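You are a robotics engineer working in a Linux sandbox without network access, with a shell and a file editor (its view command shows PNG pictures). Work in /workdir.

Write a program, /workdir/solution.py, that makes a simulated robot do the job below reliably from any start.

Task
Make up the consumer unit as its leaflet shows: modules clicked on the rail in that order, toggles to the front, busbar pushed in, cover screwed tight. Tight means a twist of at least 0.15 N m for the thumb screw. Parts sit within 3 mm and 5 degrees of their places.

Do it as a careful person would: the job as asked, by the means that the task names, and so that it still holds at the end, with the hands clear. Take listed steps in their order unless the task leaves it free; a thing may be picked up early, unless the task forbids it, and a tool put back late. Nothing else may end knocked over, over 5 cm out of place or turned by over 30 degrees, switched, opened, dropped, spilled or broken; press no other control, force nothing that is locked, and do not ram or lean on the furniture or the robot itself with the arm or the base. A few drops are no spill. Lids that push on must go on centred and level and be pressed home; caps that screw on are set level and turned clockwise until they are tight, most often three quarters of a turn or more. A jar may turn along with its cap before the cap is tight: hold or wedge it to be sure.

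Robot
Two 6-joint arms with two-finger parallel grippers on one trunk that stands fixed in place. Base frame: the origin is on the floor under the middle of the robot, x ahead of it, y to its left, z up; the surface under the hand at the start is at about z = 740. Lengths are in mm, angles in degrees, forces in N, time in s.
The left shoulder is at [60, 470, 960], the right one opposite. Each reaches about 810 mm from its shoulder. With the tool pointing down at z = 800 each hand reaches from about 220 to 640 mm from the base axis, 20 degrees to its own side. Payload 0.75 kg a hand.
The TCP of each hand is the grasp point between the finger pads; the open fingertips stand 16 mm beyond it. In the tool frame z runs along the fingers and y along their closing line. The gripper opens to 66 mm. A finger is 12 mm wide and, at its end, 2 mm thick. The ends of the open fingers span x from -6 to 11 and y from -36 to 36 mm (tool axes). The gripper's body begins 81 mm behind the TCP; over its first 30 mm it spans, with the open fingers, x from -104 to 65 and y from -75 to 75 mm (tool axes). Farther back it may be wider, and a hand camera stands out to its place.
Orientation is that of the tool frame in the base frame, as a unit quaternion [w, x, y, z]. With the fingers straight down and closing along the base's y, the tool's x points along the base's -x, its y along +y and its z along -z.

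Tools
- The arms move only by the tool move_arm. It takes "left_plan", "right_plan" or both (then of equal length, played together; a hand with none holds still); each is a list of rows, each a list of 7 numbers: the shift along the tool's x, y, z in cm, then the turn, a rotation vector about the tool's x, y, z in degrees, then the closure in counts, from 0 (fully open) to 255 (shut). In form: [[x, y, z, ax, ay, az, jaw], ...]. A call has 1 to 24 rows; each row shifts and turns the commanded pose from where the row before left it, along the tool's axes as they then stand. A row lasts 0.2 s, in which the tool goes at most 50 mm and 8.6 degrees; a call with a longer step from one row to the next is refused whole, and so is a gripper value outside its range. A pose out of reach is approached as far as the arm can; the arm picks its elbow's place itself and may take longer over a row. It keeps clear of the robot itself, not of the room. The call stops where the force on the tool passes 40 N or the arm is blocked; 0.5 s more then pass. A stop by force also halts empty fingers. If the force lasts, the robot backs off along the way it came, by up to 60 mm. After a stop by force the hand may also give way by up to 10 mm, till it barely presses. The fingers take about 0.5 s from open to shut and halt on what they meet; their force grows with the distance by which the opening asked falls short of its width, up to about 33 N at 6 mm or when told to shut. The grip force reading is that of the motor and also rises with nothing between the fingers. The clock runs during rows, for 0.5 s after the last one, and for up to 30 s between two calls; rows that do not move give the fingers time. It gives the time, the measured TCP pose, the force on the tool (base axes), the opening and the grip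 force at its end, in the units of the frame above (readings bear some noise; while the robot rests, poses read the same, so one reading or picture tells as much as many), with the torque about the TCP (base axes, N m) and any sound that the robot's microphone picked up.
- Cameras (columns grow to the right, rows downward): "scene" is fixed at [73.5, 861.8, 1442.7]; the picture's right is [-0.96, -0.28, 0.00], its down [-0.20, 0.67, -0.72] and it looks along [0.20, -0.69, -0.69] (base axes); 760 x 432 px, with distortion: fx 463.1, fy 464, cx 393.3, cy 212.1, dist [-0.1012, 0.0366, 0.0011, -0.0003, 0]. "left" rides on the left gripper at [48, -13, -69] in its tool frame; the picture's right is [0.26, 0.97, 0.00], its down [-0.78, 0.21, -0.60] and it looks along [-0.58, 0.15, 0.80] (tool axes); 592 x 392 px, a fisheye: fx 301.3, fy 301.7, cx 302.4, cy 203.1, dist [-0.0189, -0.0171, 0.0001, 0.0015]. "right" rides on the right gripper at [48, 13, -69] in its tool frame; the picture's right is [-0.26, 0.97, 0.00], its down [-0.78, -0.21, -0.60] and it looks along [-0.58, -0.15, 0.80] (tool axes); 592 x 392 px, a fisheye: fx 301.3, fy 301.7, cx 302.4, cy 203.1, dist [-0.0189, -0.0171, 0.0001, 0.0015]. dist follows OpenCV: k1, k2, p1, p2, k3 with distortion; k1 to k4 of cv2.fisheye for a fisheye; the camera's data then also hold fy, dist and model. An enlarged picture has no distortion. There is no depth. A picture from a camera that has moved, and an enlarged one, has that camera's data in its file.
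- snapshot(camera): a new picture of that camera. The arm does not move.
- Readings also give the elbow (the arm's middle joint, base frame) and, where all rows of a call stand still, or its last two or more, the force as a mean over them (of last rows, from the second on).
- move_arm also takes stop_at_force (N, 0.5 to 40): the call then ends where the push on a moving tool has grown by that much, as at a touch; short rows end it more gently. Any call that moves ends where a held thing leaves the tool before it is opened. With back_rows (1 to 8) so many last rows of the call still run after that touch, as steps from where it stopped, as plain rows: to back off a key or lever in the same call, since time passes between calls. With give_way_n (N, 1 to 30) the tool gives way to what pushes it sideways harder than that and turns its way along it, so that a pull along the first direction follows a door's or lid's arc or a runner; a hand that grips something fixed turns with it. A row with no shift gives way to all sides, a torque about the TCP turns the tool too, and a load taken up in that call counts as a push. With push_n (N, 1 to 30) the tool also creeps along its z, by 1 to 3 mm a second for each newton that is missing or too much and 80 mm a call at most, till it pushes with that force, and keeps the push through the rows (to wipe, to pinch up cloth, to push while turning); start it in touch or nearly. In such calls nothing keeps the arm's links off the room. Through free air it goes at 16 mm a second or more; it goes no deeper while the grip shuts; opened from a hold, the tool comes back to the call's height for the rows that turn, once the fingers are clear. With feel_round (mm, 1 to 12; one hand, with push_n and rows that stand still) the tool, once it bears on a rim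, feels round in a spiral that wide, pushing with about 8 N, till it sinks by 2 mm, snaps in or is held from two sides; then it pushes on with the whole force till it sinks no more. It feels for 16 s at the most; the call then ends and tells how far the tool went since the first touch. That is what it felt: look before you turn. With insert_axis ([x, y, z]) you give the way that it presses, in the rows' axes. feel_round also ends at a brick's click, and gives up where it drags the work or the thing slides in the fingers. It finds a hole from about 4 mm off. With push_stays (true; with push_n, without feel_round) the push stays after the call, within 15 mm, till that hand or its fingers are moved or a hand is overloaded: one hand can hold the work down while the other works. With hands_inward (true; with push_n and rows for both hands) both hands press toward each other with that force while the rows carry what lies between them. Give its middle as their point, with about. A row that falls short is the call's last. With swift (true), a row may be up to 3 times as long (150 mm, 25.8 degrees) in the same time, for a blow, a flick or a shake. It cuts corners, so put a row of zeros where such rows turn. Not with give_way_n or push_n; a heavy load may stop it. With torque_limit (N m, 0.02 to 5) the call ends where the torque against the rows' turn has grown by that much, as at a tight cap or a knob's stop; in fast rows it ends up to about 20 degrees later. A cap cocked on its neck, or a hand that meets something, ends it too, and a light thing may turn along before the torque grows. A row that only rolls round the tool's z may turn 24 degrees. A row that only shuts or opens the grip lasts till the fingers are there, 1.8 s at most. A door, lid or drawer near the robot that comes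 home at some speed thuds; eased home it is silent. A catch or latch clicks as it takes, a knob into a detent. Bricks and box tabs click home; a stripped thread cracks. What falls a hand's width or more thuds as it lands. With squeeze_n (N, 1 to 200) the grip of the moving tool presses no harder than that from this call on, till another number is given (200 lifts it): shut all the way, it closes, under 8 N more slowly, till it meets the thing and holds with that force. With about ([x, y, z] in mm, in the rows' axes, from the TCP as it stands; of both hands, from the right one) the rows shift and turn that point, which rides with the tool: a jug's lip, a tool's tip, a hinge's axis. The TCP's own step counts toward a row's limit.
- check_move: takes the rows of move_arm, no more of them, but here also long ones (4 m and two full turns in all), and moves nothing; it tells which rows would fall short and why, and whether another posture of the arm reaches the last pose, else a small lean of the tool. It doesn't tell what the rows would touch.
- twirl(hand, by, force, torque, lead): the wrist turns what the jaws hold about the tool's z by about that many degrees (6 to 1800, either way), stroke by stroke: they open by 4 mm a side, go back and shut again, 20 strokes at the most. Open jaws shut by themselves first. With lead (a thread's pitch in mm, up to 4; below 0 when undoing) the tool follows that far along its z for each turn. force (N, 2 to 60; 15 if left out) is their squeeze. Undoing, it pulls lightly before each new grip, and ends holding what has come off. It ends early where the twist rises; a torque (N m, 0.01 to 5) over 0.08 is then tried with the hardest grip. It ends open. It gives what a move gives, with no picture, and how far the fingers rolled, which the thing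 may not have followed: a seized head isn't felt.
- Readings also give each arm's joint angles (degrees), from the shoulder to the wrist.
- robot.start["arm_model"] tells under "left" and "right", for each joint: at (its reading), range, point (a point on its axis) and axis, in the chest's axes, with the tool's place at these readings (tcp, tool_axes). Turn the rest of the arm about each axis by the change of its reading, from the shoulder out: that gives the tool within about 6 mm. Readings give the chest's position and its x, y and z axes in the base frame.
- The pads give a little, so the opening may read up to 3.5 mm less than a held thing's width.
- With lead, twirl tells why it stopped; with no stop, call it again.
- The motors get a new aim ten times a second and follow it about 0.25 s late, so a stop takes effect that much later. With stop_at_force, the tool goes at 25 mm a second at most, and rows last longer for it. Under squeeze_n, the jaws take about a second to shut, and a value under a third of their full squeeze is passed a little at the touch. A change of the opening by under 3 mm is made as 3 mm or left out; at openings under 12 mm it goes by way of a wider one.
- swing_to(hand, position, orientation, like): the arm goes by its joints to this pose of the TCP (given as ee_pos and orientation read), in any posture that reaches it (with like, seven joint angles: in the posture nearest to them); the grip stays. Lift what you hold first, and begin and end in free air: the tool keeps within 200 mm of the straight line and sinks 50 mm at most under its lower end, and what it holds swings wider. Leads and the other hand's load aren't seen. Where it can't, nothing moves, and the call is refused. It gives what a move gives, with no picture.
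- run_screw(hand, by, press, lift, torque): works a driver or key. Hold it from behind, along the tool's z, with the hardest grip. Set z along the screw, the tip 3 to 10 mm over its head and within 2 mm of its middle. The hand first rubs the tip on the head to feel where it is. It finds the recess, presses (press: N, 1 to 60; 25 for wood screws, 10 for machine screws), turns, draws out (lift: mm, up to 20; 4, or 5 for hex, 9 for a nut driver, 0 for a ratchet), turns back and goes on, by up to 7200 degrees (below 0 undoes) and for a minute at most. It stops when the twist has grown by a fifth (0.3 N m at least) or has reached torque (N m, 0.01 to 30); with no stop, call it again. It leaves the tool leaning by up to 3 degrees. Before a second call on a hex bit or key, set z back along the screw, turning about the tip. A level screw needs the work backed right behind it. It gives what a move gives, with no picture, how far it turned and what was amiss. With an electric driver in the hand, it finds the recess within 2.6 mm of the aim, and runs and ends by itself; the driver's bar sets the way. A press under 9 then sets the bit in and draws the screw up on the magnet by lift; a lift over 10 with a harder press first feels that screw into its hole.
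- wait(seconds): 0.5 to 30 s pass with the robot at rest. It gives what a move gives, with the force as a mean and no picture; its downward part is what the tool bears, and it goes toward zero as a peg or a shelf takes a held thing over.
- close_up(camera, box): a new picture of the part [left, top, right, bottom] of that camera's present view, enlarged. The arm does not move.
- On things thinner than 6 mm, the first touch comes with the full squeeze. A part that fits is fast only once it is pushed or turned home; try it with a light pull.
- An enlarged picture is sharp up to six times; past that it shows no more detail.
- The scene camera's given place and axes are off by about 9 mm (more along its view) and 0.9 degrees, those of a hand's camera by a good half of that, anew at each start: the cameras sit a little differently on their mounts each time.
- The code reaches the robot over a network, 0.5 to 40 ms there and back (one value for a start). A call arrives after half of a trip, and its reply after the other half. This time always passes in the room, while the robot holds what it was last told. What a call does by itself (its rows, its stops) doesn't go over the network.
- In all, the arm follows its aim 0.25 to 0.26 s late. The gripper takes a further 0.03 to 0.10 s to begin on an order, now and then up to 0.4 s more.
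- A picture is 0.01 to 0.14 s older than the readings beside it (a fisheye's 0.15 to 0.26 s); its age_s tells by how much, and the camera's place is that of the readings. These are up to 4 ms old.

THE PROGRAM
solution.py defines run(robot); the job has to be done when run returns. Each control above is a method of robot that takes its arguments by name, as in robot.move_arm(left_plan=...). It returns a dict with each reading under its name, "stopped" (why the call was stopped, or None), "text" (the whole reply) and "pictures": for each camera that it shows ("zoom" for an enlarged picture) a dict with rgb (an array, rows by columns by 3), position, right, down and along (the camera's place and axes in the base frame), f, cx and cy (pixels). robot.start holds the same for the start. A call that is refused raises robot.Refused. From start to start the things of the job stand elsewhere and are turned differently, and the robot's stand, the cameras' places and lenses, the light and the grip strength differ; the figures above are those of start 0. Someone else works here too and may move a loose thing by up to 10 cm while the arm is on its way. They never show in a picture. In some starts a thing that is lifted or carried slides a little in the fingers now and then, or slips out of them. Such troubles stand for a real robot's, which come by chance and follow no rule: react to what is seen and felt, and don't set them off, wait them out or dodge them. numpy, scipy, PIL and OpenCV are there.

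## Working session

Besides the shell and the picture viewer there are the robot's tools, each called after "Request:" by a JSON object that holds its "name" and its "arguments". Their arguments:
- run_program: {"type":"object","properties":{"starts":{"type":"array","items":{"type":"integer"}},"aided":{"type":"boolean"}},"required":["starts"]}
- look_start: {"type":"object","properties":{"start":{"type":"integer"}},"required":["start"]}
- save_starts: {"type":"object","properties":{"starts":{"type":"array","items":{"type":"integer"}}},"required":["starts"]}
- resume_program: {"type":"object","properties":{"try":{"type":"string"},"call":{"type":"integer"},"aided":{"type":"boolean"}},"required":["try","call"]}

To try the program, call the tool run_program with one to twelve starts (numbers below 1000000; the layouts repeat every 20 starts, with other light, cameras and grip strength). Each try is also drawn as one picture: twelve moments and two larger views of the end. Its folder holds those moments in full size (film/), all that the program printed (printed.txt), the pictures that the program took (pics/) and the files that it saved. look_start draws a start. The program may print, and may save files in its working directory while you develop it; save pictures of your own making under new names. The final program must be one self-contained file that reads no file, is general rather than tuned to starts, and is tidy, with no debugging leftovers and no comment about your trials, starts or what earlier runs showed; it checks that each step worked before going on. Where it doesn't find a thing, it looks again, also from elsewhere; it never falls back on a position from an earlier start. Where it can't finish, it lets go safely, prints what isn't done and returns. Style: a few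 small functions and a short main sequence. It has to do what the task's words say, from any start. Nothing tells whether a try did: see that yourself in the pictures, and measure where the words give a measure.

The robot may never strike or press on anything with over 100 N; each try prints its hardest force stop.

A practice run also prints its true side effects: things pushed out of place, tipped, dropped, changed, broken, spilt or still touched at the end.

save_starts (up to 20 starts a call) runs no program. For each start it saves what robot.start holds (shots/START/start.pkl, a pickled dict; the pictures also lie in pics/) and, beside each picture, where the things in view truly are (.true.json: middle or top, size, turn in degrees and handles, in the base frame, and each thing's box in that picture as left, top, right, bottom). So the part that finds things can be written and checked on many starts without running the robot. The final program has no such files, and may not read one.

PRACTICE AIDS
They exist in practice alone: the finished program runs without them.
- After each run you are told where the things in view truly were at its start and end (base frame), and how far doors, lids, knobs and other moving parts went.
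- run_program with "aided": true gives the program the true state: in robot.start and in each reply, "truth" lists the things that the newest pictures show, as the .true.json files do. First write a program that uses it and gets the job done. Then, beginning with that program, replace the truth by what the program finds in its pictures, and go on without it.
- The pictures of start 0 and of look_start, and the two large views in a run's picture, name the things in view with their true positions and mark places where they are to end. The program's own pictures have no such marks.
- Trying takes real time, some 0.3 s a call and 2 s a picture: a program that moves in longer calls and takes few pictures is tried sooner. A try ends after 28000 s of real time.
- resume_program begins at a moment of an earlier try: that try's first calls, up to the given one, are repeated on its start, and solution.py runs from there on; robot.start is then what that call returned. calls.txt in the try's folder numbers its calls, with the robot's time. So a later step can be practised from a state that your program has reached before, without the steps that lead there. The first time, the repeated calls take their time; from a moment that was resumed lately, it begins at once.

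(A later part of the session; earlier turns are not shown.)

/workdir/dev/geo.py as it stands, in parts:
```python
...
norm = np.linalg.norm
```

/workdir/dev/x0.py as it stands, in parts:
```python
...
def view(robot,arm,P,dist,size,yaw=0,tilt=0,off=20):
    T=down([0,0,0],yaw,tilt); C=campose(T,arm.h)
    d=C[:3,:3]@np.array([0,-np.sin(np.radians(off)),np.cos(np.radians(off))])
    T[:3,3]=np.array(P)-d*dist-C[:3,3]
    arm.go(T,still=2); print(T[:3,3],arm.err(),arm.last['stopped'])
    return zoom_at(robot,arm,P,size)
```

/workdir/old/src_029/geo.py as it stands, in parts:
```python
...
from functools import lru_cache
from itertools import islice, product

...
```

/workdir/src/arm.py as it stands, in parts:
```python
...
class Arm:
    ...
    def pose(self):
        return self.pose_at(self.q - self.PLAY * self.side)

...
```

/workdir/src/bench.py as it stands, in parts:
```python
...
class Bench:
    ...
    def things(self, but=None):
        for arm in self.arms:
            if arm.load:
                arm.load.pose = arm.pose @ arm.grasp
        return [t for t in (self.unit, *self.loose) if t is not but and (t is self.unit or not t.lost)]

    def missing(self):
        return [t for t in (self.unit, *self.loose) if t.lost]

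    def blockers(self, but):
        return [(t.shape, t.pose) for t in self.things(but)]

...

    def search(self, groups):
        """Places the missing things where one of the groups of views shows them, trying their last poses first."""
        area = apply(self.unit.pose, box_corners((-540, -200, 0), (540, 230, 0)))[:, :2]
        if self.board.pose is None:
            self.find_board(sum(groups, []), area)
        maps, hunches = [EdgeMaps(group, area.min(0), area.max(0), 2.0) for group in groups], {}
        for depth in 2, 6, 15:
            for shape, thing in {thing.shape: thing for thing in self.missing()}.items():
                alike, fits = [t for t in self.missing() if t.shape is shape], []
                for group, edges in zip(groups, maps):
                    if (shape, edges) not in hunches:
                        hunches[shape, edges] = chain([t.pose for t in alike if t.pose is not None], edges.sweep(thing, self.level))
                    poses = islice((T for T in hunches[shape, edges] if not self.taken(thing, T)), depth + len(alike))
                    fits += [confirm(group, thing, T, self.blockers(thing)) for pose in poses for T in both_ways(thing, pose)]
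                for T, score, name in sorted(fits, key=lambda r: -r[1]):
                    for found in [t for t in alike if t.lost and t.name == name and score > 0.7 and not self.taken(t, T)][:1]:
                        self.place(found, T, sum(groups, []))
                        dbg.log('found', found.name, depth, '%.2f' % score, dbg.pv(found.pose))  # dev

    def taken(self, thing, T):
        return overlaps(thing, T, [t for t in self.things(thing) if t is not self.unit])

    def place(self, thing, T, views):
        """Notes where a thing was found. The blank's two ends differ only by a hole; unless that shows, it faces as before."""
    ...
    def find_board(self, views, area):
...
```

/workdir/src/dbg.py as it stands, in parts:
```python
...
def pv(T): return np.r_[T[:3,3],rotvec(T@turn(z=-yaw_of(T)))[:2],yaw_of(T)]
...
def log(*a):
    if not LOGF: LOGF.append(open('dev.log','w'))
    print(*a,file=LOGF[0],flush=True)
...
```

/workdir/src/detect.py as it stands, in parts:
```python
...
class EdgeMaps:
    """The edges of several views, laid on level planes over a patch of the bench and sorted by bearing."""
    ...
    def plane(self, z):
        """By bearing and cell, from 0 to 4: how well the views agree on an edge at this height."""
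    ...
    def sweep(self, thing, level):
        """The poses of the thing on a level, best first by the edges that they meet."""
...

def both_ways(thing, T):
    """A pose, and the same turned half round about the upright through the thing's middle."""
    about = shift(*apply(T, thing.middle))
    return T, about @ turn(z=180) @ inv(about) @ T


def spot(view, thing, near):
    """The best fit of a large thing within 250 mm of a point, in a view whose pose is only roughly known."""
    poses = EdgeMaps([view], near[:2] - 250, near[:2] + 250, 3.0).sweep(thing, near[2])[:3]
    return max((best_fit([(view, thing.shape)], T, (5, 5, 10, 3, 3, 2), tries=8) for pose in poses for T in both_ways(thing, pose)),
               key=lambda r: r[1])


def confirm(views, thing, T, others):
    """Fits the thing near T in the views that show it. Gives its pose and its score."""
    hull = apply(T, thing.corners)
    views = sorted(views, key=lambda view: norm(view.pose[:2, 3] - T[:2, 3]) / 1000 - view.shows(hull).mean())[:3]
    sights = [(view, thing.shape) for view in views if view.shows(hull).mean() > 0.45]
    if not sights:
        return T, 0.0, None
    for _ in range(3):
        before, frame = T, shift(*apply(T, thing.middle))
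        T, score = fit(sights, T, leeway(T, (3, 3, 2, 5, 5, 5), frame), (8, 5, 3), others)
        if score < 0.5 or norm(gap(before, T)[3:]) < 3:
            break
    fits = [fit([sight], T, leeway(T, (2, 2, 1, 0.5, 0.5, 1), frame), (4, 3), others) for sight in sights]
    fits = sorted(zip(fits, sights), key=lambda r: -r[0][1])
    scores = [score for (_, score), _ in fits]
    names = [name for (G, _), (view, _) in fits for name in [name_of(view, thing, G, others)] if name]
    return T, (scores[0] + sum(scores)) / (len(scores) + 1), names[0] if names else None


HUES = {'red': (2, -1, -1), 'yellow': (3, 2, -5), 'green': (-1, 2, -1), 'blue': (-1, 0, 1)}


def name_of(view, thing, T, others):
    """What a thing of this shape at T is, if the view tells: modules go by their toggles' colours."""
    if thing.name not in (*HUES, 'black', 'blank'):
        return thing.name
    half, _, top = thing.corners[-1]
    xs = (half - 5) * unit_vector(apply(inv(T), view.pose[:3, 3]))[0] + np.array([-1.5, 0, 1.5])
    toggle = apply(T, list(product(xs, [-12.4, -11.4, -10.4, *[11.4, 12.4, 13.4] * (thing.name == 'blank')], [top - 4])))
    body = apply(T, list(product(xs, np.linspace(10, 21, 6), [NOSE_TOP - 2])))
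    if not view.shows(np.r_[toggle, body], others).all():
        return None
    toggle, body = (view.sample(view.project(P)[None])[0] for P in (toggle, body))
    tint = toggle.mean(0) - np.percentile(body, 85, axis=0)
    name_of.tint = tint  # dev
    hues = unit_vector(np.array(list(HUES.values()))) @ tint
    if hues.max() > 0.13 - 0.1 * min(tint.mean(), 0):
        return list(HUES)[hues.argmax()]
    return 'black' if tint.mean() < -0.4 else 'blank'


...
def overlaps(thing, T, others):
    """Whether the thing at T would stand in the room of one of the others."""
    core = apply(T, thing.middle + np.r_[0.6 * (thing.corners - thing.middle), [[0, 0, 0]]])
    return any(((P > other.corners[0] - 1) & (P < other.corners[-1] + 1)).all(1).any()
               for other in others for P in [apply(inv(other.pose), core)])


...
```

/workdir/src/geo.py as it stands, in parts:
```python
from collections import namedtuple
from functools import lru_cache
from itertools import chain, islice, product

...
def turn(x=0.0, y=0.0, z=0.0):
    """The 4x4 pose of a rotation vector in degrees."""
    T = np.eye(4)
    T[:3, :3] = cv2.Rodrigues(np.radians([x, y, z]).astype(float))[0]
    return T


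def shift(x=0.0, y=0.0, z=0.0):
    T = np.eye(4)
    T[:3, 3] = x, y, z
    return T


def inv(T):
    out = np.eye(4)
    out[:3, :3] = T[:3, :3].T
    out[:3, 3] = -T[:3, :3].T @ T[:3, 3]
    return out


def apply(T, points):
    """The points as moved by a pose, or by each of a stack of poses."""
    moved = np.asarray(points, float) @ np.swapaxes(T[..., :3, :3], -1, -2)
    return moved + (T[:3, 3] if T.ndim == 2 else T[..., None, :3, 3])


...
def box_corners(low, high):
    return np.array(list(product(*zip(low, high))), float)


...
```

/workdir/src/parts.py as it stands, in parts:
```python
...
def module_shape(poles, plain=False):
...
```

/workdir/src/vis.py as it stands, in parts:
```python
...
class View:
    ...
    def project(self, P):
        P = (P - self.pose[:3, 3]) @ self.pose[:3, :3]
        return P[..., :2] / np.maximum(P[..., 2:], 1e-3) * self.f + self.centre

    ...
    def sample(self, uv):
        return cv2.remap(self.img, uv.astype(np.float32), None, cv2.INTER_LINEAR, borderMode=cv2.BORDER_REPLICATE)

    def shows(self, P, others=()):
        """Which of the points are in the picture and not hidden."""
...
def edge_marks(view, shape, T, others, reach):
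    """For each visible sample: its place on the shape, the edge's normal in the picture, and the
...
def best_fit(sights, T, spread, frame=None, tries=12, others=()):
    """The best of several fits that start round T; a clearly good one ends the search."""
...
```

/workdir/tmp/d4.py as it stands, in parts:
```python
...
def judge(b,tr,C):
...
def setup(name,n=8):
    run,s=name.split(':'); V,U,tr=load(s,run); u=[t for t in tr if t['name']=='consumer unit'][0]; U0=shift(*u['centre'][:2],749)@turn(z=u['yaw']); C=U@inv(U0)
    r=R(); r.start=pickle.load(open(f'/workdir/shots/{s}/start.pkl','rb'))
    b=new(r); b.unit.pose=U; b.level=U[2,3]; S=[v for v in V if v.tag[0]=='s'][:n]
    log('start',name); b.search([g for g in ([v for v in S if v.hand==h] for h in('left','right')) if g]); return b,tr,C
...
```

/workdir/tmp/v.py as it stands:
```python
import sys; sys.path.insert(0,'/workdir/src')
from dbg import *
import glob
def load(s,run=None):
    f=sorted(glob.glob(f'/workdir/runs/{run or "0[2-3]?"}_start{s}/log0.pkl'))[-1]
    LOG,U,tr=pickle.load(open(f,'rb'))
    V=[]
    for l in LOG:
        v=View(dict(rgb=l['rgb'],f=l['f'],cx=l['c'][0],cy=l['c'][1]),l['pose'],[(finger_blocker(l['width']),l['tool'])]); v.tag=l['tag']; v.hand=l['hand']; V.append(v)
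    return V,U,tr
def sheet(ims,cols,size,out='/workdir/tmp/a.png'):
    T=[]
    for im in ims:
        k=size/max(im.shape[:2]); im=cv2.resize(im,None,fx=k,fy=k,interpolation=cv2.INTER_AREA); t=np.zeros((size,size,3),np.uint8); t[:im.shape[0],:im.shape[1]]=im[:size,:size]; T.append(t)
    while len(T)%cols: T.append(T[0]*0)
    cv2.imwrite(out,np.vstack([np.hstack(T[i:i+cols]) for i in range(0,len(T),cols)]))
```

```bash
cd /workdir; python3 - <<'EOF'
p='src/bench.py'; s=open(p).read()
old=s[s.index("        maps, hunches = [EdgeMaps"):s.index("    def taken(self")]
new='''        maps, hunches, fits = [EdgeMaps(group, area.min(0), area.max(0), 2.0) for group in groups], {}, defaultdict(list)
        for depth, least in (2, 0.82), (6, 0.78), (15, 0.7):
            for shape, thing in {thing.shape: thing for thing in self.missing()}.items():
                alike = [t for t in self.missing() if t.shape is shape]
                for group, edges in zip(groups, maps):
                    if (shape, edges) not in hunches:
                        swept = (T for T in edges.sweep(thing, self.level) if thing is self.unit or not overlaps(thing, T, [self.unit]))
                        hunches[shape, edges] = chain([t.pose for t in alike if t.pose is not None], list(swept))
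                    poses = islice((T for T in hunches[shape, edges] if not self.taken(thing, T)), depth + len(alike))
                    fits[shape] += [confirm(group, thing, T, self.blockers(thing)) for pose in poses for T in both_ways(thing, pose)]
                for T, score, name in sorted(fits[shape], key=lambda r: -r[1]):
                    for found in [t for t in alike if t.lost and t.name == name and score > least and not self.taken(t, T)][:1]:
                        self.place(found, T, sum(groups, []))
                        dbg.log('found', found.name, depth, '%.2f' % score, dbg.pv(found.pose))  # dev
        dbg.FITS = fits  # dev

'''
s=s.replace(old,new)
open(p,'w').write(s)
p='src/geo.py'; s=open(p).read()
s=s.replace("from collections import namedtuple","from collections import defaultdict, namedtuple")
open(p,'w').write(s)
EOF
cd tmp; cat > d8.py <<'EOF'
from d4 import *
import dbg
for name in sys.argv[1:]:
    t=time.time(); b,tr,C=setup(name); print(name,'%.0fs'%(time.time()-t),judge(b,tr,C),flush=True)
    cent=np.array([apply(C,t['centre']) for t in tr])
    for shape,fits in dbg.FITS.items():
        th=next(t for t in (b.unit,*b.loose) if t.shape is shape); good={}; bad=[]
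        for T,sc,nm in fits:
            if nm is None or (nm=='blank')!=(th.name=='blank'): continue
            d=norm((cent-apply(T,th.middle)),axis=1); k=d.argmin()
            if nm in tr[k]['name'] and d[k]<15: good[k]=max(good.get(k,0),sc)
            elif sc>.66: bad.append((round(sc,2),nm,'lying' if T[2,2]<.9 else 'up'))
        print('   ',th.name,np.array(sorted(good.values())),[(float(a),b_,c) for a,b_,c in sorted(bad)[::-1][:3]])
EOF
(cd a; python3 ../d8.py 029:9 029:0 029:1 029:2 028:0 028:1 028:10 > out.txt 2>&1 &) ; cd b; python3 ../d8.py 028:11 028:13 028:14 028:3 028:5 028:6 028:7 028:9; sleep 15; cat ../a/out.txt
```

```text
028:11 17s ['worst 7 board [-1.8 -0.9 -0.6]']
    unit [0.96] []
    cover [0.93] []
    red [0.82 0.87] [(0.7, 'blue', 'up')]
    blue [0.81 0.82 0.82 0.84 0.86 0.86] [(0.77, 'yellow', 'up'), (0.74, 'red', 'up'), (0.73, 'blue', 'up')]
    blank [0.87] []
    busbar [0.88] [(0.73, 'busbar', 'up'), (0.72, 'busbar', 'up'), (0.71, 'busbar', 'up')]
    screw [0.86 0.93] [(0.74, 'screw', 'lying')]
028:13 17s ['red/red main switch d4 dz1 yaw-1 up[ 0.98 -0.03  0.19] tilt79', 'worst 4 board [ 0.9  1.8 -0.3]']
    unit [0.95] []
    cover [0.92] []
    red [0.84 0.93] []
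    blue [0.82 0.83 0.86 0.87 0.87 0.88] [(0.81, 'yellow', 'up'), (0.81, 'blue', 'up'), (0.78, 'blue', 'up')]
    blank [0.95] [(0.86, 'blank', 'up'), (0.79, 'blank', 'up')]
    busbar [0.91] [(0.77, 'busbar', 'up'), (0.73, 'busbar', 'up')]
    screw [0.89 0.93] [(0.7, 'screw', 'lying')]
028:14 13s ['screw/green breaker d44 dz-25 yaw-106 up[1. 0. 0.] tilt0', 'worst 44 board [ 0.1 -1.   0.2]']
    unit [0.96] [(0.7, 'unit', 'up')]
    cover [0.92] [(0.66, 'cover', 'up')]
    red [0.57 0.87 0.91] [(0.78, 'blue', 'up'), (0.74, 'blue', 'up'), (0.71, 'blue', 'lying')]
    blue [0.84 0.84 0.84 0.85 0.86 0.92] [(0.78, 'yellow', 'up'), (0.77, 'blue', 'up'), (0.76, 'yellow', 'up')]
    blank [0.87] [(0.72, 'blank', 'up'), (0.68, 'blank', 'lying')]
    busbar [0.96] [(0.81, 'busbar', 'up'), (0.81, 'busbar', 'up')]
    screw [0.68 0.93] [(0.88, 'screw', 'lying'), (0.88, 'screw', 'lying'), (0.73, 'screw', 'lying')]
028:3 23s ['worst 5 board [ 0.6  3.4 -0.3]']
    unit [] []
    cover [0.91] [(0.68, 'cover', 'up')]
    red [0.83 0.9 ] [(0.73, 'blue', 'up')]
    blue [0.73 0.82 0.83 0.84 0.86 0.9 ] [(0.77, 'yellow', 'up'), (0.73, 'blue', 'up'), (0.72, 'yellow', 'up')]
    blank [0.89] [(0.83, 'blank', 'up'), (0.72, 'blank', 'up')]
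    busbar [0.92] [(0.83, 'busbar', 'up'), (0.81, 'busbar', 'up')]
    screw [0.85 0.85] []
028:5 14s ['worst 3 board [-0.1  0.4 -0.4]']
    unit [0.97] []
    cover [0.92] [(0.67, 'cover', 'up')]
    red [0.9 0.9] [(0.77, 'blue', 'up')]
    blue [0.83 0.84 0.84 0.86 0.87 0.87] [(0.79, 'blue', 'up'), (0.76, 'yellow', 'up'), (0.76, 'yellow', 'up')]
    blank [0.86] []
    busbar [0.94] [(0.78, 'busbar', 'up'), (0.73, 'busbar', 'up')]
    screw [0.86 0.94] []
028:6 24s ['red/red main switch d4 dz-9 yaw165 up[ 1.  0. -0.] tilt90', 'yellow:MISSING', 'blank:MISSING', 'worst 4 board [ 1.3 21.1  0.5]']
    unit [0.96] []
    cover [0.93] [(0.67, 'cover', 'up')]
    red [0.89 0.91] [(0.73, 'red', 'lying')]
    blue [0.84 0.85 0.88 0.92 0.95] [(0.86, 'red', 'up'), (0.79, 'yellow', 'up'), (0.74, 'blue', 'up')]
    blank [] []
    busbar [0.91] [(0.82, 'busbar', 'up'), (0.76, 'busbar', 'up')]
    screw [0.87 0.95] [(0.7, 'screw', 'lying'), (0.67, 'screw', 'lying')]
028:7 13s ['black/black trip switch d2 dz-0 yaw-66 up[ 1.  0. -0.] tilt90', 'busbar/consumer unit kit board d137 dz7 yaw87 up[ 0.03 -0.2   0.98] tilt0', 'worst 137 board [-1.3 -1.8  0.2]']
    unit [0.95] []
    cover [0.91] []
    red [0.84 0.85] [(0.73, 'blue', 'up')]
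    blue [0.82 0.83 0.83 0.83 0.84 0.84] [(0.76, 'blue', 'up'), (0.75, 'yellow', 'up'), (0.73, 'blue', 'up')]
    blank [0.84] []
    busbar [0.94] [(0.98, 'busbar', 'up'), (0.9, 'busbar', 'up'), (0.68, 'busbar', 'up')]
    screw [0.86 0.92] []
028:9 17s ['red/red main switch d10 dz1 yaw1 up[0.97 0.   0.26] tilt75', 'blank/blank module d4 dz-0 yaw-180 up[-0. -0.  1.] tilt0', 'screw/blue breaker d33 dz-24 yaw85 up[ 1. -0. -0.] tilt0', 'worst 33 board [ 1.3  1.1 -0.1]']
    unit [0.95] []
    cover [0.93] [(0.67, 'cover', 'up')]
    red [0.87 0.88] [(0.68, 'yellow', 'lying')]
    blue [0.83 0.85 0.87 0.87 0.88 0.9 ] [(0.81, 'yellow', 'up'), (0.8, 'red', 'up'), (0.78, 'yellow', 'up')]
    blank [0.91] [(0.67, 'blank', 'up'), (0.67, 'blank', 'up')]
    busbar [0.86] [(0.82, 'busbar', 'up')]
    screw [0.68 0.82] [(0.82, 'screw', 'lying'), (0.79, 'screw', 'lying'), (0.79, 'screw', 'lying')]
029:9 27s ['red:MISSING', 'worst 12 board [ 1.4  4.  -0.2]']
    unit [0.96] [(0.7, 'unit', 'up'), (0.7, 'unit', 'up')]
    cover [0.97] [(0.71, 'cover', 'up')]
    red [0.86] [(0.83, 'blue', 'lying'), (0.72, 'yellow', 'lying'), (0.67, 'green', 'lying')]
    blue [0.85 0.86 0.87 0.88 0.89 0.92] [(0.87, 'blue', 'up'), (0.84, 'blue', 'up'), (0.8, 'yellow', 'up')]
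    blank [0.92] [(0.67, 'blank', 'up'), (0.67, 'blank', 'up'), (0.66, 'blank', 'up')]
    busbar [0.94] [(0.84, 'busbar', 'up'), (0.8, 'busbar', 'up')]
    screw [0.92 0.94] [(0.86, 'screw', 'lying'), (0.83, 'screw', 'lying'), (0.77, 'screw', 'lying')]
029:0 17s ['screw/thumb screw d1 dz0 yaw-143 up[ 1.  0. -0.] tilt90', 'worst 2 board [ 0.  -1.2  0.1]']
    unit [0.97] [(0.72, 'unit', 'up'), (0.71, 'unit', 'up')]
    cover [0.95] [(0.68, 'cover', 'up')]
    red [0.88 0.9 ] [(0.76, 'blue', 'up')]
    blue [0.82 0.84 0.84 0.85 0.86 0.88] [(0.79, 'red', 'up'), (0.78, 'yellow', 'up'), (0.78, 'blue', 'up')]
    blank [0.9] []
    busbar [0.97] [(0.82, 'busbar', 'up'), (0.81, 'busbar', 'up'), (0.78, 'busbar', 'up')]
    screw [0.86 0.89] [(0.75, 'screw', 'lying'), (0.74, 'screw', 'lying')]
029:1 20s ['black/black trip switch d5 dz-0 yaw16 up[1. 0. 0.] tilt90', 'worst 6 board [-0.6  2.9  0. ]']
    unit [0.91] []
    cover [0.91] []
    red [0.85 0.95] [(0.7, 'blue', 'up')]
    blue [0.79 0.81 0.82 0.84 0.86 0.87] [(0.8, 'yellow', 'up'), (0.8, 'yellow', 'up'), (0.78, 'red', 'up')]
    blank [0.9] [(0.83, 'blank', 'up'), (0.82, 'blank', 'up')]
    busbar [0.89] [(0.7, 'busbar', 'up')]
    screw [0.88 0.9 ] [(0.7, 'screw', 'lying'), (0.68, 'screw', 'lying'), (0.68, 'screw', 'lying')]
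029:2 19s ['worst 8 board [1.5 3.4 0.2]']
    unit [0.95] [(0.66, 'unit', 'up')]
    cover [0.94] [(0.72, 'cover', 'up'), (0.68, 'cover', 'up')]
    red [0.88 0.92] [(0.79, 'blue', 'up'), (0.69, 'blue', 'up'), (0.68, 'black', 'lying')]
    blue [0.82 0.86 0.88 0.89 0.89 0.9 ] [(0.82, 'yellow', 'up'), (0.82, 'red', 'up'), (0.81, 'yellow', 'up')]
    blank [0.93] [(0.83, 'blank', 'up'), (0.74, 'blank', 'up'), (0.74, 'blank', 'up')]
    busbar [0.95] [(0.81, 'busbar', 'up')]
    screw [0.89 0.93] [(0.75, 'screw', 'lying'), (0.7, 'screw', 'up'), (0.68, 'screw', 'up')]
028:0 16s ['screw/green breaker d40 dz-25 yaw55 up[ 1. -0.  0.] tilt0', 'worst 40 board [ 0.1 -2.2 -0.1]']
    unit [0.95] []
    cover [0.91] [(0.68, 'cover', 'up')]
    red [0.86 0.91] [(0.75, 'blue', 'up')]
    blue [0.82 0.83 0.86 0.86 0.92 0.92] [(0.75, 'yellow', 'up'), (0.74, 'blue', 'up'), (0.74, 'blue', 'up')]
    blank [0.88] [(0.84, 'blank', 'up')]
    busbar [0.95] [(0.76, 'busbar', 'up')]
    screw [0.82 0.91] [(0.98, 'screw', 'lying'), (0.78, 'screw', 'lying'), (0.73, 'screw', 'lying')]
028:1 15s ['black/black trip switch d7 dz-0 yaw85 up[ 1. -0.  0.] tilt90', 'worst 10 board [ 0.1  2.4 -0.1]']
    unit [0.95] []
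    cover [0.88] [(0.67, 'cover', 'up')]
    red [0.81 0.87] [(0.84, 'blue', 'up'), (0.76, 'blue', 'lying')]
    blue [0.84 0.84 0.85 0.86 0.88 0.91] [(0.84, 'yellow', 'up'), (0.82, 'blue', 'up'), (0.79, 'blue', 'up')]
    blank [0.95] [(0.72, 'blank', 'lying')]
    busbar [0.92] [(0.74, 'busbar', 'up'), (0.7, 'busbar', 'up')]
    screw [0.9  0.91] [(0.83, 'screw', 'lying'), (0.73, 'screw', 'lying'), (0.66, 'screw', 'lying')]
028:10 14s ['black/black trip switch d4 dz-0 yaw24 up[ 1. -0. -0.] tilt90', 'worst 7 board [1.7 1.1 0. ]']
    unit [0.99] [(0.67, 'unit', 'up')]
    cover [0.91] []
    red [0.86 0.87] [(0.72, 'blue', 'up'), (0.67, 'blue', 'up')]
    blue [0.82 0.86 0.86 0.86 0.87 0.94] [(0.79, 'yellow', 'up'), (0.78, 'yellow', 'up'), (0.76, 'blue', 'up')]
    blank [0.83] [(0.74, 'blank', 'up'), (0.74, 'blank', 'up')]
    busbar [0.92] [(0.77, 'busbar', 'up'), (0.72, 'busbar', 'up'), (0.68, 'busbar', 'up')]
    screw [0.86 0.88] []
```

```bash
cd /workdir/tmp; cat > d9.py <<'EOF'
from d4 import *
for name in sys.argv[1:]:
    run,s=name.split(':'); V,U,tr=load(s,run); S=[v for v in V if v.tag[0]=='s'][:8]
    u=[t for t in tr if t['name']=='consumer unit'][0]; U0=shift(*u['centre'][:2],749)@turn(z=u['yaw']); C=U@inv(U0)
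    mods=[(module_shape(2 if t['size'][0]>30 else 1,'blank' in t['name']),C@shift(*t['centre'][:2],749)@turn(z=t['yaw']),t) for t in tr if ('breaker' in t['name'] or 'switch' in t['name'] or 'blank' in t['name']) and not t['tilt']]
    print(name)
    area = apply(U, box_corners((100, -200, 0), (540, 230, 0)))[:, :2]
    for v in S:
        g=[]
        for sh,T0,t in mods:
            if v.shows(apply(T0,box_corners((-9,-41,0),(9,41,63)))).mean()<.7: continue
            T,sc=best_fit([(v,sh)],T0,(6,6,.01,.01,.01,1),others=[(a,b) for a,b,c in mods if c is not t],tries=4)
            if sc>.72: g.append(gap(T0,T)[:2])
        if g: print('   ',v.hand,len(g),np.mean(g,0).round(1),np.std(g,0).round(1))
    t=time.time()
    L,Rr=(EdgeMaps([v for v in S if v.hand==h],area.min(0),area.max(0),2.0) for h in('left','right'))
    tot=0
    for z in 0,44,64:
        for a,b in zip(L.plane(U[2,3]+z),Rr.plane(U[2,3]+z)):
            tot=tot+cv2.matchTemplate(a[80:-80,80:-80],b[90:-90,90:-90],cv2.TM_CCORR)
    j,i=np.unravel_index(tot.argmax(),tot.shape); print('   shift of right',2*(i-10),2*(j-10),'peak %.2f'%(tot.max()/np.median(tot)),'%.1fs'%(time.time()-t))
EOF
(cd a; python3 ../d9.py 029:9 029:0 029:1 029:2 028:0 028:1 028:10 > out.txt 2>&1 &) ; cd b; python3 ../d9.py 028:11 028:13 028:14 028:3 028:5 028:6 028:7 028:9; sleep 1; cat ../a/out.txt
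```

```text
028:11
    right 5 [-3.4 -2.4] [0.2 0.4]
    right 2 [-2.6 -1.8] [0.3 0.1]
    right 4 [-3.4 -1. ] [0.4 0.1]
    right 6 [-6.1 -2. ] [0.5 0.4]
   shift of right 4 20 peak 1.28 1.1s
028:13
    left 6 [-2.7 -0.4] [0.5 0.2]
    right 5 [-2.7  1.9] [0.5 0.5]
    right 2 [-2.7 -0.9] [0.7 0.1]
   shift of right 0 0 peak 1.24 0.9s
028:14
    left 1 [-2.4  0.7] [0. 0.]
    left 7 [ 0.3 -1. ] [0.3 0.4]
    right 5 [ 7.3 -0.2] [0.9 0.5]
    right 3 [3.2 1.6] [0.3 0.2]
   shift of right 4 20 peak 1.15 0.9s
028:3
    left 6 [-1.7  0.2] [0.1 0.2]
    left 6 [-0.7  0.6] [0.4 0.1]
    left 4 [-1.5  0.9] [0.3 0.2]
   shift of right -20 -20 peak nan 1.0s
028:5
    right 6 [-1.1  0.3] [0.3 0.1]
    right 2 [-0.5 -0.9] [0.1 0.2]
    right 5 [-1.  -0.8] [0.3 0.1]
    right 7 [-2.9 -0. ] [0.4 0.3]
   shift of right 2 20 peak 1.29 0.9s
028:6
    right 4 [3.1 1.8] [0.6 0.3]
    right 1 [1.7 1.7] [0. 0.]
    right 2 [3.9 0.2] [0.  0.1]
    right 4 [3.4 1. ] [0.4 0.6]
   shift of right -4 20 peak 1.28 1.0s
028:7
    right 5 [-0.4  1. ] [0.5 0.2]
    right 1 [-0.2  0.5] [0. 0.]
    right 2 [ 1.4 -1.1] [0.3 0.1]
    right 5 [-2.2  0. ] [0.5 0.3]
   shift of right 0 20 peak 1.37 0.9s
028:9
    left 6 [ 1.  -2.2] [0.6 0.7]
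    right 2 [6.7 2.9] [1.1 1.8]
    right 2 [4.8 5.6] [0.6 1.7]
   shift of right -8 20 peak 1.24 0.9s/workdir/tmp/b/../d9.py:21: RuntimeWarning: invalid value encountered in scalar divide
  j,i=np.unravel_index(tot.argmax(),tot.shape); print('   shift of right',2*(i-10),2*(j-10),'peak %.2f'%(tot.max()/np.median(tot)),'%.1fs'%(time.time()-t))
```

```bash
cd /workdir/tmp; cat > d10.py <<'EOF'
from d4 import *
import dbg
PROBE={'screw':box_corners((-4,-4,20),(4,4,24)),'busbar':np.array([(x,0,10) for x in range(-56,57,16)]),'blank':np.array([(0,y,z) for y,z in [(-34,42),(34,42),(-15,62),(-5,62),(5,62),(15,62)]])}
for name in sys.argv[1:]:
    b,tr,C=setup(name); run,s=name.split(':'); V=[v for v in load(s,run)[0] if v.tag[0]=='s'][:8]
    cent=np.array([apply(C,t['centre']) for t in tr]); print(name)
    for shape,fits in dbg.FITS.items():
        th=next(t for t in (b.unit,*b.loose) if t.shape is shape); seen=[]
        if th.name not in PROBE: continue
        for T,sc,nm in sorted(fits,key=lambda r:-r[1]):
            if nm!=th.name or sc<.66: continue
            c=apply(T,th.middle)
            if any(norm(c-x)<15 for x in seen): continue
            seen.append(c); d=norm((cent-c),axis=1); k=d.argmin(); good=nm in tr[k]['name'] and d[k]<15
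            oth=[(t.shape,t.pose) for t in b.things() if t.shape is not shape]; out=[]
            for v in sorted(V,key=lambda v:norm(v.pose[:2,3]-c[:2])):
                P=apply(T,PROBE[nm])
                if v.shows(P,oth).all():
                    g=v.sample(v.project(P)[None])[0]-np.percentile(v.img[::8,::8].reshape(-1,3),99,axis=0)
                    n=len(edge_marks(v,shape,T,oth,3)[0])
                    out.append('L%.2f s%.2f rb%.2f n%d'%(g.mean(),g.mean(1).std(),(g[:,0]-g[:,2]).mean(),n))
            print('  ',nm,'GOOD' if good else 'bad ','%.2f'%sc,out[:3])
EOF
(cd a; python3 ../d10.py 029:9 029:0 029:1 029:2 028:0 028:1 028:10 > out.txt 2>&1 &) ; cd b; python3 ../d10.py 028:11 028:13 028:14 028:3 028:5 028:6 028:7 028:9 > out.txt; sleep 10; cat ../a/out.txt out.txt | grep -v "^0" | sort -k1,2 -s | awk '$2=="GOOD" || $3>0.74'
```

```text
   blank GOOD 0.92 ['L-0.00 s0.03 rb-0.00 n215', 'L-0.09 s0.03 rb0.00 n191', 'L-0.11 s0.18 rb0.07 n192']
   blank GOOD 0.90 ['L0.01 s0.02 rb-0.00 n163', 'L0.04 s0.04 rb-0.04 n195', 'L0.01 s0.01 rb-0.01 n214']
   blank GOOD 0.90 ['L-0.02 s0.02 rb0.03 n181', 'L-0.01 s0.01 rb0.01 n213', 'L-0.03 s0.04 rb0.00 n214']
   blank GOOD 0.93 ['L0.02 s0.03 rb-0.03 n135', 'L0.14 s0.02 rb-0.13 n200', 'L0.07 s0.03 rb-0.06 n172']
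   blank GOOD 0.88 ['L0.00 s0.02 rb-0.01 n212']
   blank GOOD 0.95 ['L-0.03 s0.01 rb0.06 n208', 'L-0.02 s0.04 rb0.02 n181']
   blank GOOD 0.83 ['L-0.02 s0.04 rb0.02 n211']
   blank GOOD 0.87 ['L0.00 s0.02 rb-0.01 n213']
   blank GOOD 0.95 ['L-0.01 s0.01 rb0.01 n182', 'L-0.00 s0.01 rb0.01 n176']
   blank GOOD 0.87 ['L-0.01 s0.03 rb0.01 n212', 'L-0.12 s0.12 rb0.07 n175']
   blank GOOD 0.89 ['L0.04 s0.02 rb-0.04 n193', 'L-0.01 s0.02 rb0.01 n185']
   blank GOOD 0.86 ['L-0.01 s0.03 rb0.00 n212']
   blank GOOD 0.84 ['L-0.02 s0.02 rb0.03 n212']
   blank GOOD 0.91 ['L-0.14 s0.21 rb0.07 n212', 'L-0.00 s0.03 rb-0.01 n186']
   blank bad  0.83 []
   blank bad  0.82 []
   blank bad  0.83 []
   blank bad  0.84 []
   blank bad  0.86 []
   blank bad  0.79 ['L-0.92 s0.37 rb0.46 n191']
   blank bad  0.83 []
   busbar GOOD 0.94 ['L-0.54 s0.03 rb0.07 n306', 'L-0.48 s0.02 rb0.10 n315', 'L-0.75 s0.12 rb0.06 n301']
   busbar GOOD 0.97 ['L-0.44 s0.03 rb0.01 n305', 'L-0.45 s0.02 rb0.09 n315', 'L-0.53 s0.02 rb0.03 n266']
   busbar GOOD 0.89 ['L-0.48 s0.02 rb0.16 n305', 'L-0.48 s0.04 rb0.14 n329']
   busbar GOOD 0.95 ['L-0.47 s0.07 rb-0.01 n305', 'L-0.48 s0.05 rb-0.00 n279', 'L-0.27 s0.02 rb-0.05 n301']
   busbar GOOD 0.75 ['L-0.46 s0.08 rb0.03 n317', 'L-0.48 s0.05 rb0.04 n306', 'L-0.30 s0.10 rb-0.02 n315']
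   busbar GOOD 0.95 ['L-0.37 s0.01 rb-0.08 n301']
   busbar GOOD 0.92 []
   busbar GOOD 0.92 ['L-0.29 s0.03 rb-0.00 n259']
   busbar GOOD 0.88 ['L-0.36 s0.00 rb-0.04 n329']
   busbar GOOD 0.91 []
   busbar GOOD 0.96 ['L-0.48 s0.05 rb-0.01 n305']
   busbar GOOD 0.92 []
   busbar GOOD 0.94 ['L-0.36 s0.01 rb-0.07 n287']
   busbar GOOD 0.91 ['L-0.39 s0.01 rb0.01 n270']
   busbar GOOD 0.94 ['L-0.39 s0.01 rb-0.06 n301']
   busbar GOOD 0.86 []
   busbar bad  0.84 ['L-0.57 s0.06 rb0.12 n305', 'L-0.58 s0.23 rb0.15 n315', 'L-0.69 s0.09 rb0.07 n301']
   busbar bad  0.80 ['L-0.54 s0.03 rb0.12 n310', 'L-0.49 s0.05 rb0.14 n315', 'L-0.79 s0.14 rb0.10 n297']
   busbar bad  0.82 ['L-0.46 s0.04 rb0.06 n305', 'L-0.52 s0.17 rb0.14 n315', 'L-0.53 s0.02 rb0.08 n298']
   busbar bad  0.81 ['L-0.46 s0.07 rb0.05 n314', 'L-0.50 s0.15 rb0.13 n315', 'L-0.48 s0.15 rb0.05 n310']
   busbar bad  0.75 ['L-0.56 s0.27 rb0.09 n296', 'L-0.62 s0.33 rb0.17 n294']
   busbar bad  0.81 ['L-0.50 s0.07 rb0.05 n298', 'L-0.50 s0.05 rb0.05 n301', 'L-0.33 s0.16 rb-0.00 n315']
   busbar bad  0.76 ['L-0.38 s0.05 rb-0.04 n288']
   busbar bad  0.77 ['L-0.31 s0.08 rb0.04 n273']
   busbar bad  0.77 []
   busbar bad  0.81 ['L-0.51 s0.06 rb0.05 n299']
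   busbar bad  0.81 ['L-0.49 s0.08 rb0.02 n305']
   busbar bad  0.83 ['L-0.55 s0.05 rb0.18 n272']
   busbar bad  0.81 []
   busbar bad  0.78 ['L-0.38 s0.06 rb-0.03 n294']
   busbar bad  0.82 []
   busbar bad  0.76 ['L-0.83 s0.05 rb0.37 n188', 'L-0.81 s0.07 rb0.44 n133']
   busbar bad  0.98 ['L-1.59 s0.08 rb0.44 n223', 'L-1.47 s0.26 rb0.36 n124']
   busbar bad  0.82 []
   screw GOOD 0.94 ['L-1.04 s0.02 rb0.02 n127', 'L-1.18 s0.01 rb0.01 n120', 'L-0.88 s0.13 rb0.10 n120']
   screw GOOD 0.92 ['L-0.88 s0.01 rb0.02 n120', 'L-1.07 s0.01 rb0.02 n120', 'L-0.88 s0.24 rb0.10 n115']
   screw GOOD 0.89 ['L-0.63 s0.02 rb0.05 n127', 'L-1.29 s0.02 rb0.01 n113', 'L-1.13 s0.14 rb0.05 n113']
   screw GOOD 0.86 ['L-1.03 s0.21 rb0.03 n128', 'L-1.39 s0.17 rb0.03 n119', 'L-1.58 s0.18 rb0.04 n147']
   screw GOOD 0.90 ['L-0.94 s0.03 rb0.17 n205', 'L-1.22 s0.01 rb0.16 n120', 'L-0.97 s0.29 rb0.23 n113']
   screw GOOD 0.88 ['L-1.08 s0.02 rb0.15 n183', 'L-0.99 s0.23 rb0.23 n120', 'L-1.28 s0.02 rb0.14 n120']
   screw GOOD 0.93 ['L-0.76 s0.03 rb0.03 n119', 'L-0.67 s0.20 rb0.04 n114', 'L-1.18 s0.02 rb-0.04 n114']
   screw GOOD 0.89 ['L-0.72 s0.09 rb0.03 n127', 'L-0.91 s0.02 rb0.02 n121', 'L-1.33 s0.05 rb-0.02 n114']
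   screw GOOD 0.91 ['L-0.80 s0.14 rb0.13 n110', 'L-1.16 s0.15 rb-0.02 n118']
   screw GOOD 0.82 ['L-1.22 s0.29 rb0.14 n138', 'L-1.43 s0.15 rb0.05 n118']
   screw GOOD 0.91 ['L-0.88 s0.12 rb0.03 n123', 'L-0.97 s0.27 rb0.18 n117', 'L-1.23 s0.04 rb0.03 n114']
   screw GOOD 0.90 ['L-1.04 s0.03 rb-0.03 n142', 'L-0.81 s0.08 rb0.15 n114', 'L-1.32 s0.10 rb0.14 n118']
   screw GOOD 0.88 ['L-0.78 s0.10 rb0.11 n122', 'L-1.09 s0.12 rb0.11 n131']
   screw GOOD 0.86 ['L-1.12 s0.09 rb0.09 n123', 'L-0.88 s0.19 rb0.12 n117']
   screw GOOD 0.93 ['L-0.80 s0.04 rb0.09 n113', 'L-1.11 s0.15 rb0.01 n92', 'L-1.15 s0.00 rb-0.02 n128']
   screw GOOD 0.86 ['L-1.17 s0.01 rb0.16 n113', 'L-0.91 s0.13 rb0.21 n119', 'L-1.20 s0.12 rb-0.01 n117']
   screw GOOD 0.93 ['L-1.19 s0.01 rb-0.06 n156', 'L-0.44 s0.02 rb-0.01 n127', 'L-1.15 s0.00 rb-0.05 n117']
   screw GOOD 0.89 ['L-0.90 s0.02 rb-0.06 n147', 'L-0.51 s0.33 rb0.00 n114', 'L-1.13 s0.02 rb-0.03 n115']
   screw GOOD 0.93 ['L-0.82 s0.04 rb0.00 n115', 'L-0.79 s0.01 rb0.14 n108', 'L-1.29 s0.17 rb0.18 n127']
   screw GOOD 0.68 ['L-1.38 s0.53 rb0.29 n122']
   screw GOOD 0.85 ['L-1.24 s0.02 rb-0.08 n214', 'L-0.71 s0.02 rb0.01 n113', 'L-1.15 s0.04 rb-0.03 n121']
   screw GOOD 0.85 ['L-1.30 s0.03 rb-0.08 n138', 'L-0.88 s0.02 rb-0.00 n140']
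   screw GOOD 0.94 ['L-0.67 s0.02 rb-0.01 n113', 'L-1.15 s0.01 rb-0.05 n115', 'L-1.12 s0.01 rb-0.04 n115']
   screw GOOD 0.86 ['L-0.78 s0.23 rb0.01 n111', 'L-1.20 s0.04 rb0.02 n107', 'L-1.15 s0.09 rb-0.03 n118']
   screw GOOD 0.95 ['L-0.88 s0.03 rb0.11 n114', 'L-1.25 s0.18 rb0.08 n136']
   screw GOOD 0.87 ['L-0.89 s0.15 rb0.12 n113', 'L-1.23 s0.16 rb0.10 n108']
   screw GOOD 0.92 ['L-0.79 s0.03 rb0.13 n113', 'L-1.25 s0.05 rb0.03 n128']
   screw GOOD 0.86 ['L-0.77 s0.01 rb0.13 n119', 'L-1.23 s0.01 rb0.05 n115', 'L-1.26 s0.09 rb0.02 n126']
   screw GOOD 0.82 ['L-0.82 s0.30 rb0.04 n120', 'L-0.97 s0.26 rb0.22 n120', 'L-1.04 s0.13 rb-0.02 n132']
   screw GOOD 0.68 ['L-0.77 s0.02 rb-0.07 n164', 'L-1.08 s0.28 rb0.15 n110']
   screw bad  0.86 []
   screw bad  0.77 ['L-0.93 s0.08 rb0.37 n131', 'L-0.96 s0.08 rb0.37 n124']
   screw bad  0.75 ['L-0.66 s0.02 rb0.43 n108', 'L-0.75 s0.06 rb0.49 n102', 'L-0.77 s0.17 rb0.40 n99']
   screw bad  0.75 ['L-0.32 s0.02 rb0.10 n116', 'L-0.28 s0.02 rb0.06 n121']
   screw bad  0.98 ['L-0.81 s0.12 rb0.37 n111', 'L-0.91 s0.10 rb0.28 n109']
   screw bad  0.78 []
   screw bad  0.83 []
   screw bad  0.88 ['L-0.96 s0.13 rb0.41 n102', 'L-1.30 s0.11 rb0.41 n85']
   screw bad  0.88 ['L-1.41 s0.16 rb0.44 n60']
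   screw bad  0.82 ['L-1.37 s0.48 rb0.39 n111']
   screw bad  0.79 ['L-1.09 s0.15 rb0.39 n97']
   screw bad  0.79 []
   screw bad  0.77 ['L-0.79 s0.01 rb0.41 n101', 'L-0.61 s0.01 rb0.31 n105']
```

```bash
cd /workdir; python3 - <<'EOF'
p='src/detect.py'; s=open(p).read()
old=s[s.index("def both_ways("):s.index("def spot(")]
new='''def lookalikes(thing, T):
    """A pose and those that may be taken for it: turned half round and, for the busbar, off by a tooth."""
    about = shift(*apply(T, thing.middle))
    return [about @ turn(z=a) @ inv(about) @ T @ shift(x) for a in (0, 180) for x in (0, -PITCH, PITCH)[:3 if thing.name == 'busbar' else 1]]


'''
s=s.replace(old,new).replace("both_ways","lookalikes")
s=s.replace("""    names = [name for (G, _), (view, _) in fits for name in [name_of(view, thing, G, others)] if name]
""","""    names = [name for (G, _), (view, _) in fits for name in [name_of(view, thing, G, others)] if name and in_shade(view, thing, G, others)]
""")
s=s.replace('''def name_of(view''','''SHADES = {'screw': (box_corners((-4, -4, 20), (4, 4, 24)), -2.0, -0.4),
          'busbar': ([(x, 0, 10) for x in range(-56, 57, 16)], -0.9, -0.15),
          'blank': ([(0, y, 62) for y in (-15, -5, 5, 15)] + [(0, y, 42) for y in (-34, 34)], -0.35, 1.0)}


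def in_shade(view, thing, T, others):
    """Whether a colourless thing at T shows as the grey that it should be, against the picture's white."""
    if thing.name not in SHADES:
        return True
    points, darkest, brightest = SHADES[thing.name]
    P = apply(T, points)[view.shows(apply(T, points), others)]
    if 2 * len(P) < len(points):
        return False
    shade = np.median(view.sample(view.project(P)[None])[0], 0) - np.percentile(view.img[::8, ::8], 99, (0, 1))
    return darkest < shade.mean() < brightest and np.ptp(shade) < 0.27


def name_of(view''')
s=s.replace("HUES = {'red': (2, -1, -1), 'yellow': (3, 2, -5), 'green': (-1, 2, -1), 'blue': (-1, 0, 1)}\n\n\n","HUES = {'red': (2, -1, -1), 'yellow': (3, 2, -5), 'green': (-1, 2, -1), 'blue': (-1, 0, 1)}\n")
open(p,'w').write(s)

p='src/bench.py'; s=open(p).read()
s=s.replace("both_ways","lookalikes")
old=s[s.index("    def search(self, groups):"):s.index("    def taken(self")]
new='''    def search(self, groups):
        """Places the missing things where the views show them: all views together, then each arm's own."""
        area, views = apply(self.unit.pose, box_corners((-540, -200, 0), (540, 230, 0)))[:, :2], sum(groups, [])
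        if self.board.pose is None:
            self.find_board(views, area)
        for group in [views] + groups * (len(groups) > 1):
            maps, hunches, fits = EdgeMaps(group, area.min(0), area.max(0), 2.0), {}, defaultdict(list)
            for depth, least in (3, 0.8), (15, 0.72):
                for shape, thing in {thing.shape: thing for thing in self.missing()}.items():
                    alike = [t for t in self.missing() if t.shape is shape]
                    if shape not in hunches:
                        swept = [T for T in maps.sweep(thing, self.level) if thing is self.unit or not overlaps(thing, T, [self.unit])]
                        hunches[shape] = iter([t.pose for t in alike if t.pose is not None] + swept)
                    for pose in islice((T for T in hunches[shape] if not self.taken(thing, T)), depth + len(alike)):
                        fits[shape] += [confirm(group, thing, T, self.blockers(thing)) for T in lookalikes(thing, pose)]
                    for T, score, name in sorted(fits[shape], key=lambda r: -r[1]):
                        for found in [t for t in alike if t.lost and t.name == name and score > least and not self.taken(t, T)][:1]:
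                            self.place(found, T, views)
                            dbg.log('found', found.name, len(group), depth, '%.2f' % score, dbg.pv(found.pose))  # dev
            if not self.missing():
                return

'''
s=s.replace(old,new)
open(p,'w').write(s)
p='src/geo.py'; s=open(p).read()
s=s.replace("from itertools import chain, islice, product","from itertools import islice, product")
open(p,'w').write(s)
EOF
cd tmp; (cd a; python3 ../d4.py 029:9 029:0 029:1 029:2 028:0 028:1 028:10 > out.txt 2>&1 &) ; cd b; python3 ../d4.py 028:11 028:13 028:14 028:3 028:5 028:6 028:7 028:9; sleep 10; cat ../a/out.txt; cat dev.log ../a/dev.log | awk '$1=="start" || ($1=="found" && ($4>3 || $3<8))' | cut -c1-60
```

```text
028:11 13s ['worst 7 board [-1.8 -0.9 -0.6]']
028:13 16s ['red/red main switch d4 dz1 yaw-1 up[ 0.98 -0.03  0.19] tilt79', 'worst 4 board [ 0.9  1.8 -0.3]']
028:14 30s ['screw:MISSING', 'worst 9 board [ 0.1 -1.   0.2]']
028:3 22s ['worst 5 board [ 0.6  3.4 -0.3]']
028:5 12s ['worst 3 board [-0.1  0.4 -0.4]']
028:6 27s ['red/red main switch d4 dz-9 yaw165 up[ 1.  0. -0.] tilt90', 'yellow:MISSING', 'blank:MISSING', 'worst 4 board [ 1.3 21.1  0.5]']
028:7 10s ['black/black trip switch d2 dz-0 yaw-66 up[ 1.  0. -0.] tilt90', 'worst 5 board [-1.3 -1.8  0.2]']
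028:9 31s ['red/red main switch d10 dz0 yaw1 up[0.97 0.   0.26] tilt75', 'screw:MISSING', 'worst 12 board [ 1.3  1.1 -0.1]']
029:9 33s ['red:MISSING', 'worst 12 board [ 1.4  4.  -0.2]']
029:0 16s ['screw/thumb screw d1 dz0 yaw-130 up[ 1.  0. -0.] tilt90', 'worst 2 board [ 0.  -1.2  0.1]']
029:1 19s ['black/black trip switch d4 dz-0 yaw53 up[ 1. -0.  0.] tilt90', 'worst 5 board [-0.6  2.9  0. ]']
029:2 15s ['worst 8 board [1.5 3.4 0.2]']
028:0 13s ['screw/thumb screw d1 dz0 yaw-32 up[1. 0. 0.] tilt90', 'worst 4 board [ 0.1 -2.2 -0.1]']
028:1 20s ['black/black trip switch d7 dz-0 yaw85 up[ 1. -0.  0.] tilt90', 'worst 10 board [ 0.1  2.4 -0.1]']
028:10 10s ['black/black trip switch d4 dz-0 yaw24 up[ 1. -0. -0.] tilt90', 'worst 7 board [1.7 1.1 0. ]']
start 028:11
found red 8 15 0.77 [420.15 -25.   749.4   -0.    -0.   -91.
found screw 8 15 0.85 [464.27  38.9  751.4    0.    -0.    7
start 028:13
found red 8 15 0.84 [ 298.23 -189.06  756.87  -78.25   10.31
found yellow 8 15 0.78 [ 403.43 -123.73  746.89    0.     -0
start 028:14
found red 8 15 0.78 [460.34 -17.4  747.17  -0.     0.   -88.
found yellow 8 15 0.74 [326.29 -11.37 747.17  -0.     0.   -
found blue 8 15 0.73 [ 462.09 -126.95  747.17    0.     -0. 
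found blank 8 15 0.74 [ 470.91 -176.68  747.17   -0.     -0.
found yellow 2 3 0.84 [ 474.6  -223.43  747.17   -0.     -0.
start 028:3
found yellow 8 15 0.73 [423.36 -73.17 748.51   0.    -0.   -
start 028:5
start 028:6
found red 8 15 0.91 [ 299.75 -310.65  755.79   27.96  103.6 
found screw 8 15 0.72 [446.86  -6.61 749.09  -0.    -0.    -
start 028:7
start 028:9
found yellow 8 15 0.74 [360.92  88.18 747.14  -0.    -0.   -
found blue 8 15 0.73 [493.48 -40.42 747.14  -0.    -0.   -92
found green 8 15 0.72 [488.     3.8  747.14   0.     0.   -9
found blank 8 15 0.78 [481.48 -89.58 747.14  -0.    -0.   -9
found screw 6 3 0.81 [539.22 177.55 749.14   0.    -0.    38
found yellow 2 3 0.90 [ 490.47 -136.68  747.14   -0.     -0.
found green 2 3 0.88 [354.23 -33.53 747.14  -0.     0.   -92
found red 2 15 0.88 [605.7  -65.4  755.35  -1.61 -75.16  -1.
start 029:9
found black 8 15 0.77 [508.58  62.95 748.48  -0.    -0.   -9
found green 8 15 0.79 [358.47 -34.5  748.48   0.    -0.   -9
found blue 8 15 0.76 [493.16 -38.82 748.48   0.    -0.   -92
found yellow 8 15 0.75 [ 488.86 -134.53  748.48    0.     -0
found yellow 8 15 0.75 [356.31  83.22 748.48   0.    -0.   -
found green 8 15 0.75 [495.98  10.8  748.48  -0.    -0.   -9
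found blank 8 15 0.79 [491.   -89.26 748.48   0.    -0.   -9
found screw 8 15 0.92 [533.16 125.15 750.48   0.     0.   -8
start 029:0
start 029:1
found yellow 8 15 0.79 [ 463.74 -116.45  748.46   -0.      0
found green 8 15 0.77 [461.49  25.75 748.46  -0.    -0.   -8
start 029:2
start 028:0
found screw 8 15 0.83 [ 464.07   19.29  759.45  -57.85   70.
start 028:1
found yellow 8 15 0.77 [327.12  95.84 748.86  -0.     0.   -
found green 8 15 0.77 [460.68  23.73 748.86   0.    -0.   -8
found green 8 15 0.76 [330.53 -24.04 748.86  -0.    -0.   -9
found blank 8 15 0.74 [459.08 -72.79 748.86   0.    -0.   -8
found blue 6 3 0.82 [461.3  -28.32 748.86  -0.    -0.   -90.
found yellow 2 3 0.88 [ 468.11 -118.3   748.86    0.     -0.
start 028:10
```

```bash
cd /workdir/tmp; cat > d11.py <<'EOF'
from d4 import *
ims=[]
for name,nm in ('028:14','screw'),('028:9','screw'),('028:6','blank'):
    run,s=name.split(':'); V,U,tr=load(s,run); S=[v for v in V if v.tag[0]=='s']; print(name,len(S))
    u=[t for t in tr if t['name']=='consumer unit'][0]; U0=shift(*u['centre'][:2],749)@turn(z=u['yaw']); C=U@inv(U0)
    for t in tr:
        if nm in t['name']:
            c=apply(C,t['centre']); print(t); k=0
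            for v in S:
                if v.shows(c[None]).all() and k<4:
                    k+=1; u_,v_=v.project(c).astype(int); ims.append(cv2.copyMakeBorder(v.rgb[:,:,::-1],60,60,60,60,0)[v_:v_+120,u_:u_+120])
            ims+=[np.zeros((120,120,3),np.uint8)]*(4-k)
sheet(ims,4,300)
EOF
python3 d11.py; cat > d12.py <<'EOF'
from d4 import *
for n in 16,24:
    b,tr,C=setup('029:9',n); print(n,judge(b,tr,C))
EOF
cd a; python3 ../d12.py
```

```text
028:14 10
{'name': 'thumb screw', 'centre': [502.0, 94.0, 765.0], 'size': [23.0, 23.0, 28.0], 'yaw': -89.0, 'tilt': 0, 'foot_top_z': [751.0, 779.0]}
{'name': 'thumb screw', 'centre': [504.0, 9.0, 760.0], 'size': [23.0, 23.0, 28.0], 'yaw': 170.0, 'tilt': 90, 'foot_top_z': [749.0, 772.0]}
028:9 10
{'name': 'thumb screw', 'centre': [540.0, 188.0, 765.0], 'size': [23.0, 23.0, 28.0], 'yaw': -92.0, 'tilt': 0, 'foot_top_z': [751.0, 779.0]}
{'name': 'thumb screw', 'centre': [538.0, 135.0, 765.0], 'size': [23.0, 23.0, 28.0], 'yaw': -92.0, 'tilt': 0, 'foot_top_z': [751.0, 779.0]}
028:6 10
{'name': 'blank module', 'centre': [403.0, -230.0, 781.0], 'size': [17.0, 82.0, 64.0], 'yaw': -90.0, 'tilt': 0, 'foot_top_z': [749.0, 812.0]}
16 ['red/red main switch d11 dz1 yaw0 up[0.97 0.01 0.26] tilt75', 'blank/blank module d12 dz-0 yaw-179 up[-0.  0.  1.] tilt0', 'worst 13 board [ 1.5  4.3 -0.2]']
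24 ['red/red main switch d12 dz1 yaw0 up[0.97 0.01 0.26] tilt75', 'worst 14 board [ 1.2  4.4 -0.3]']
```

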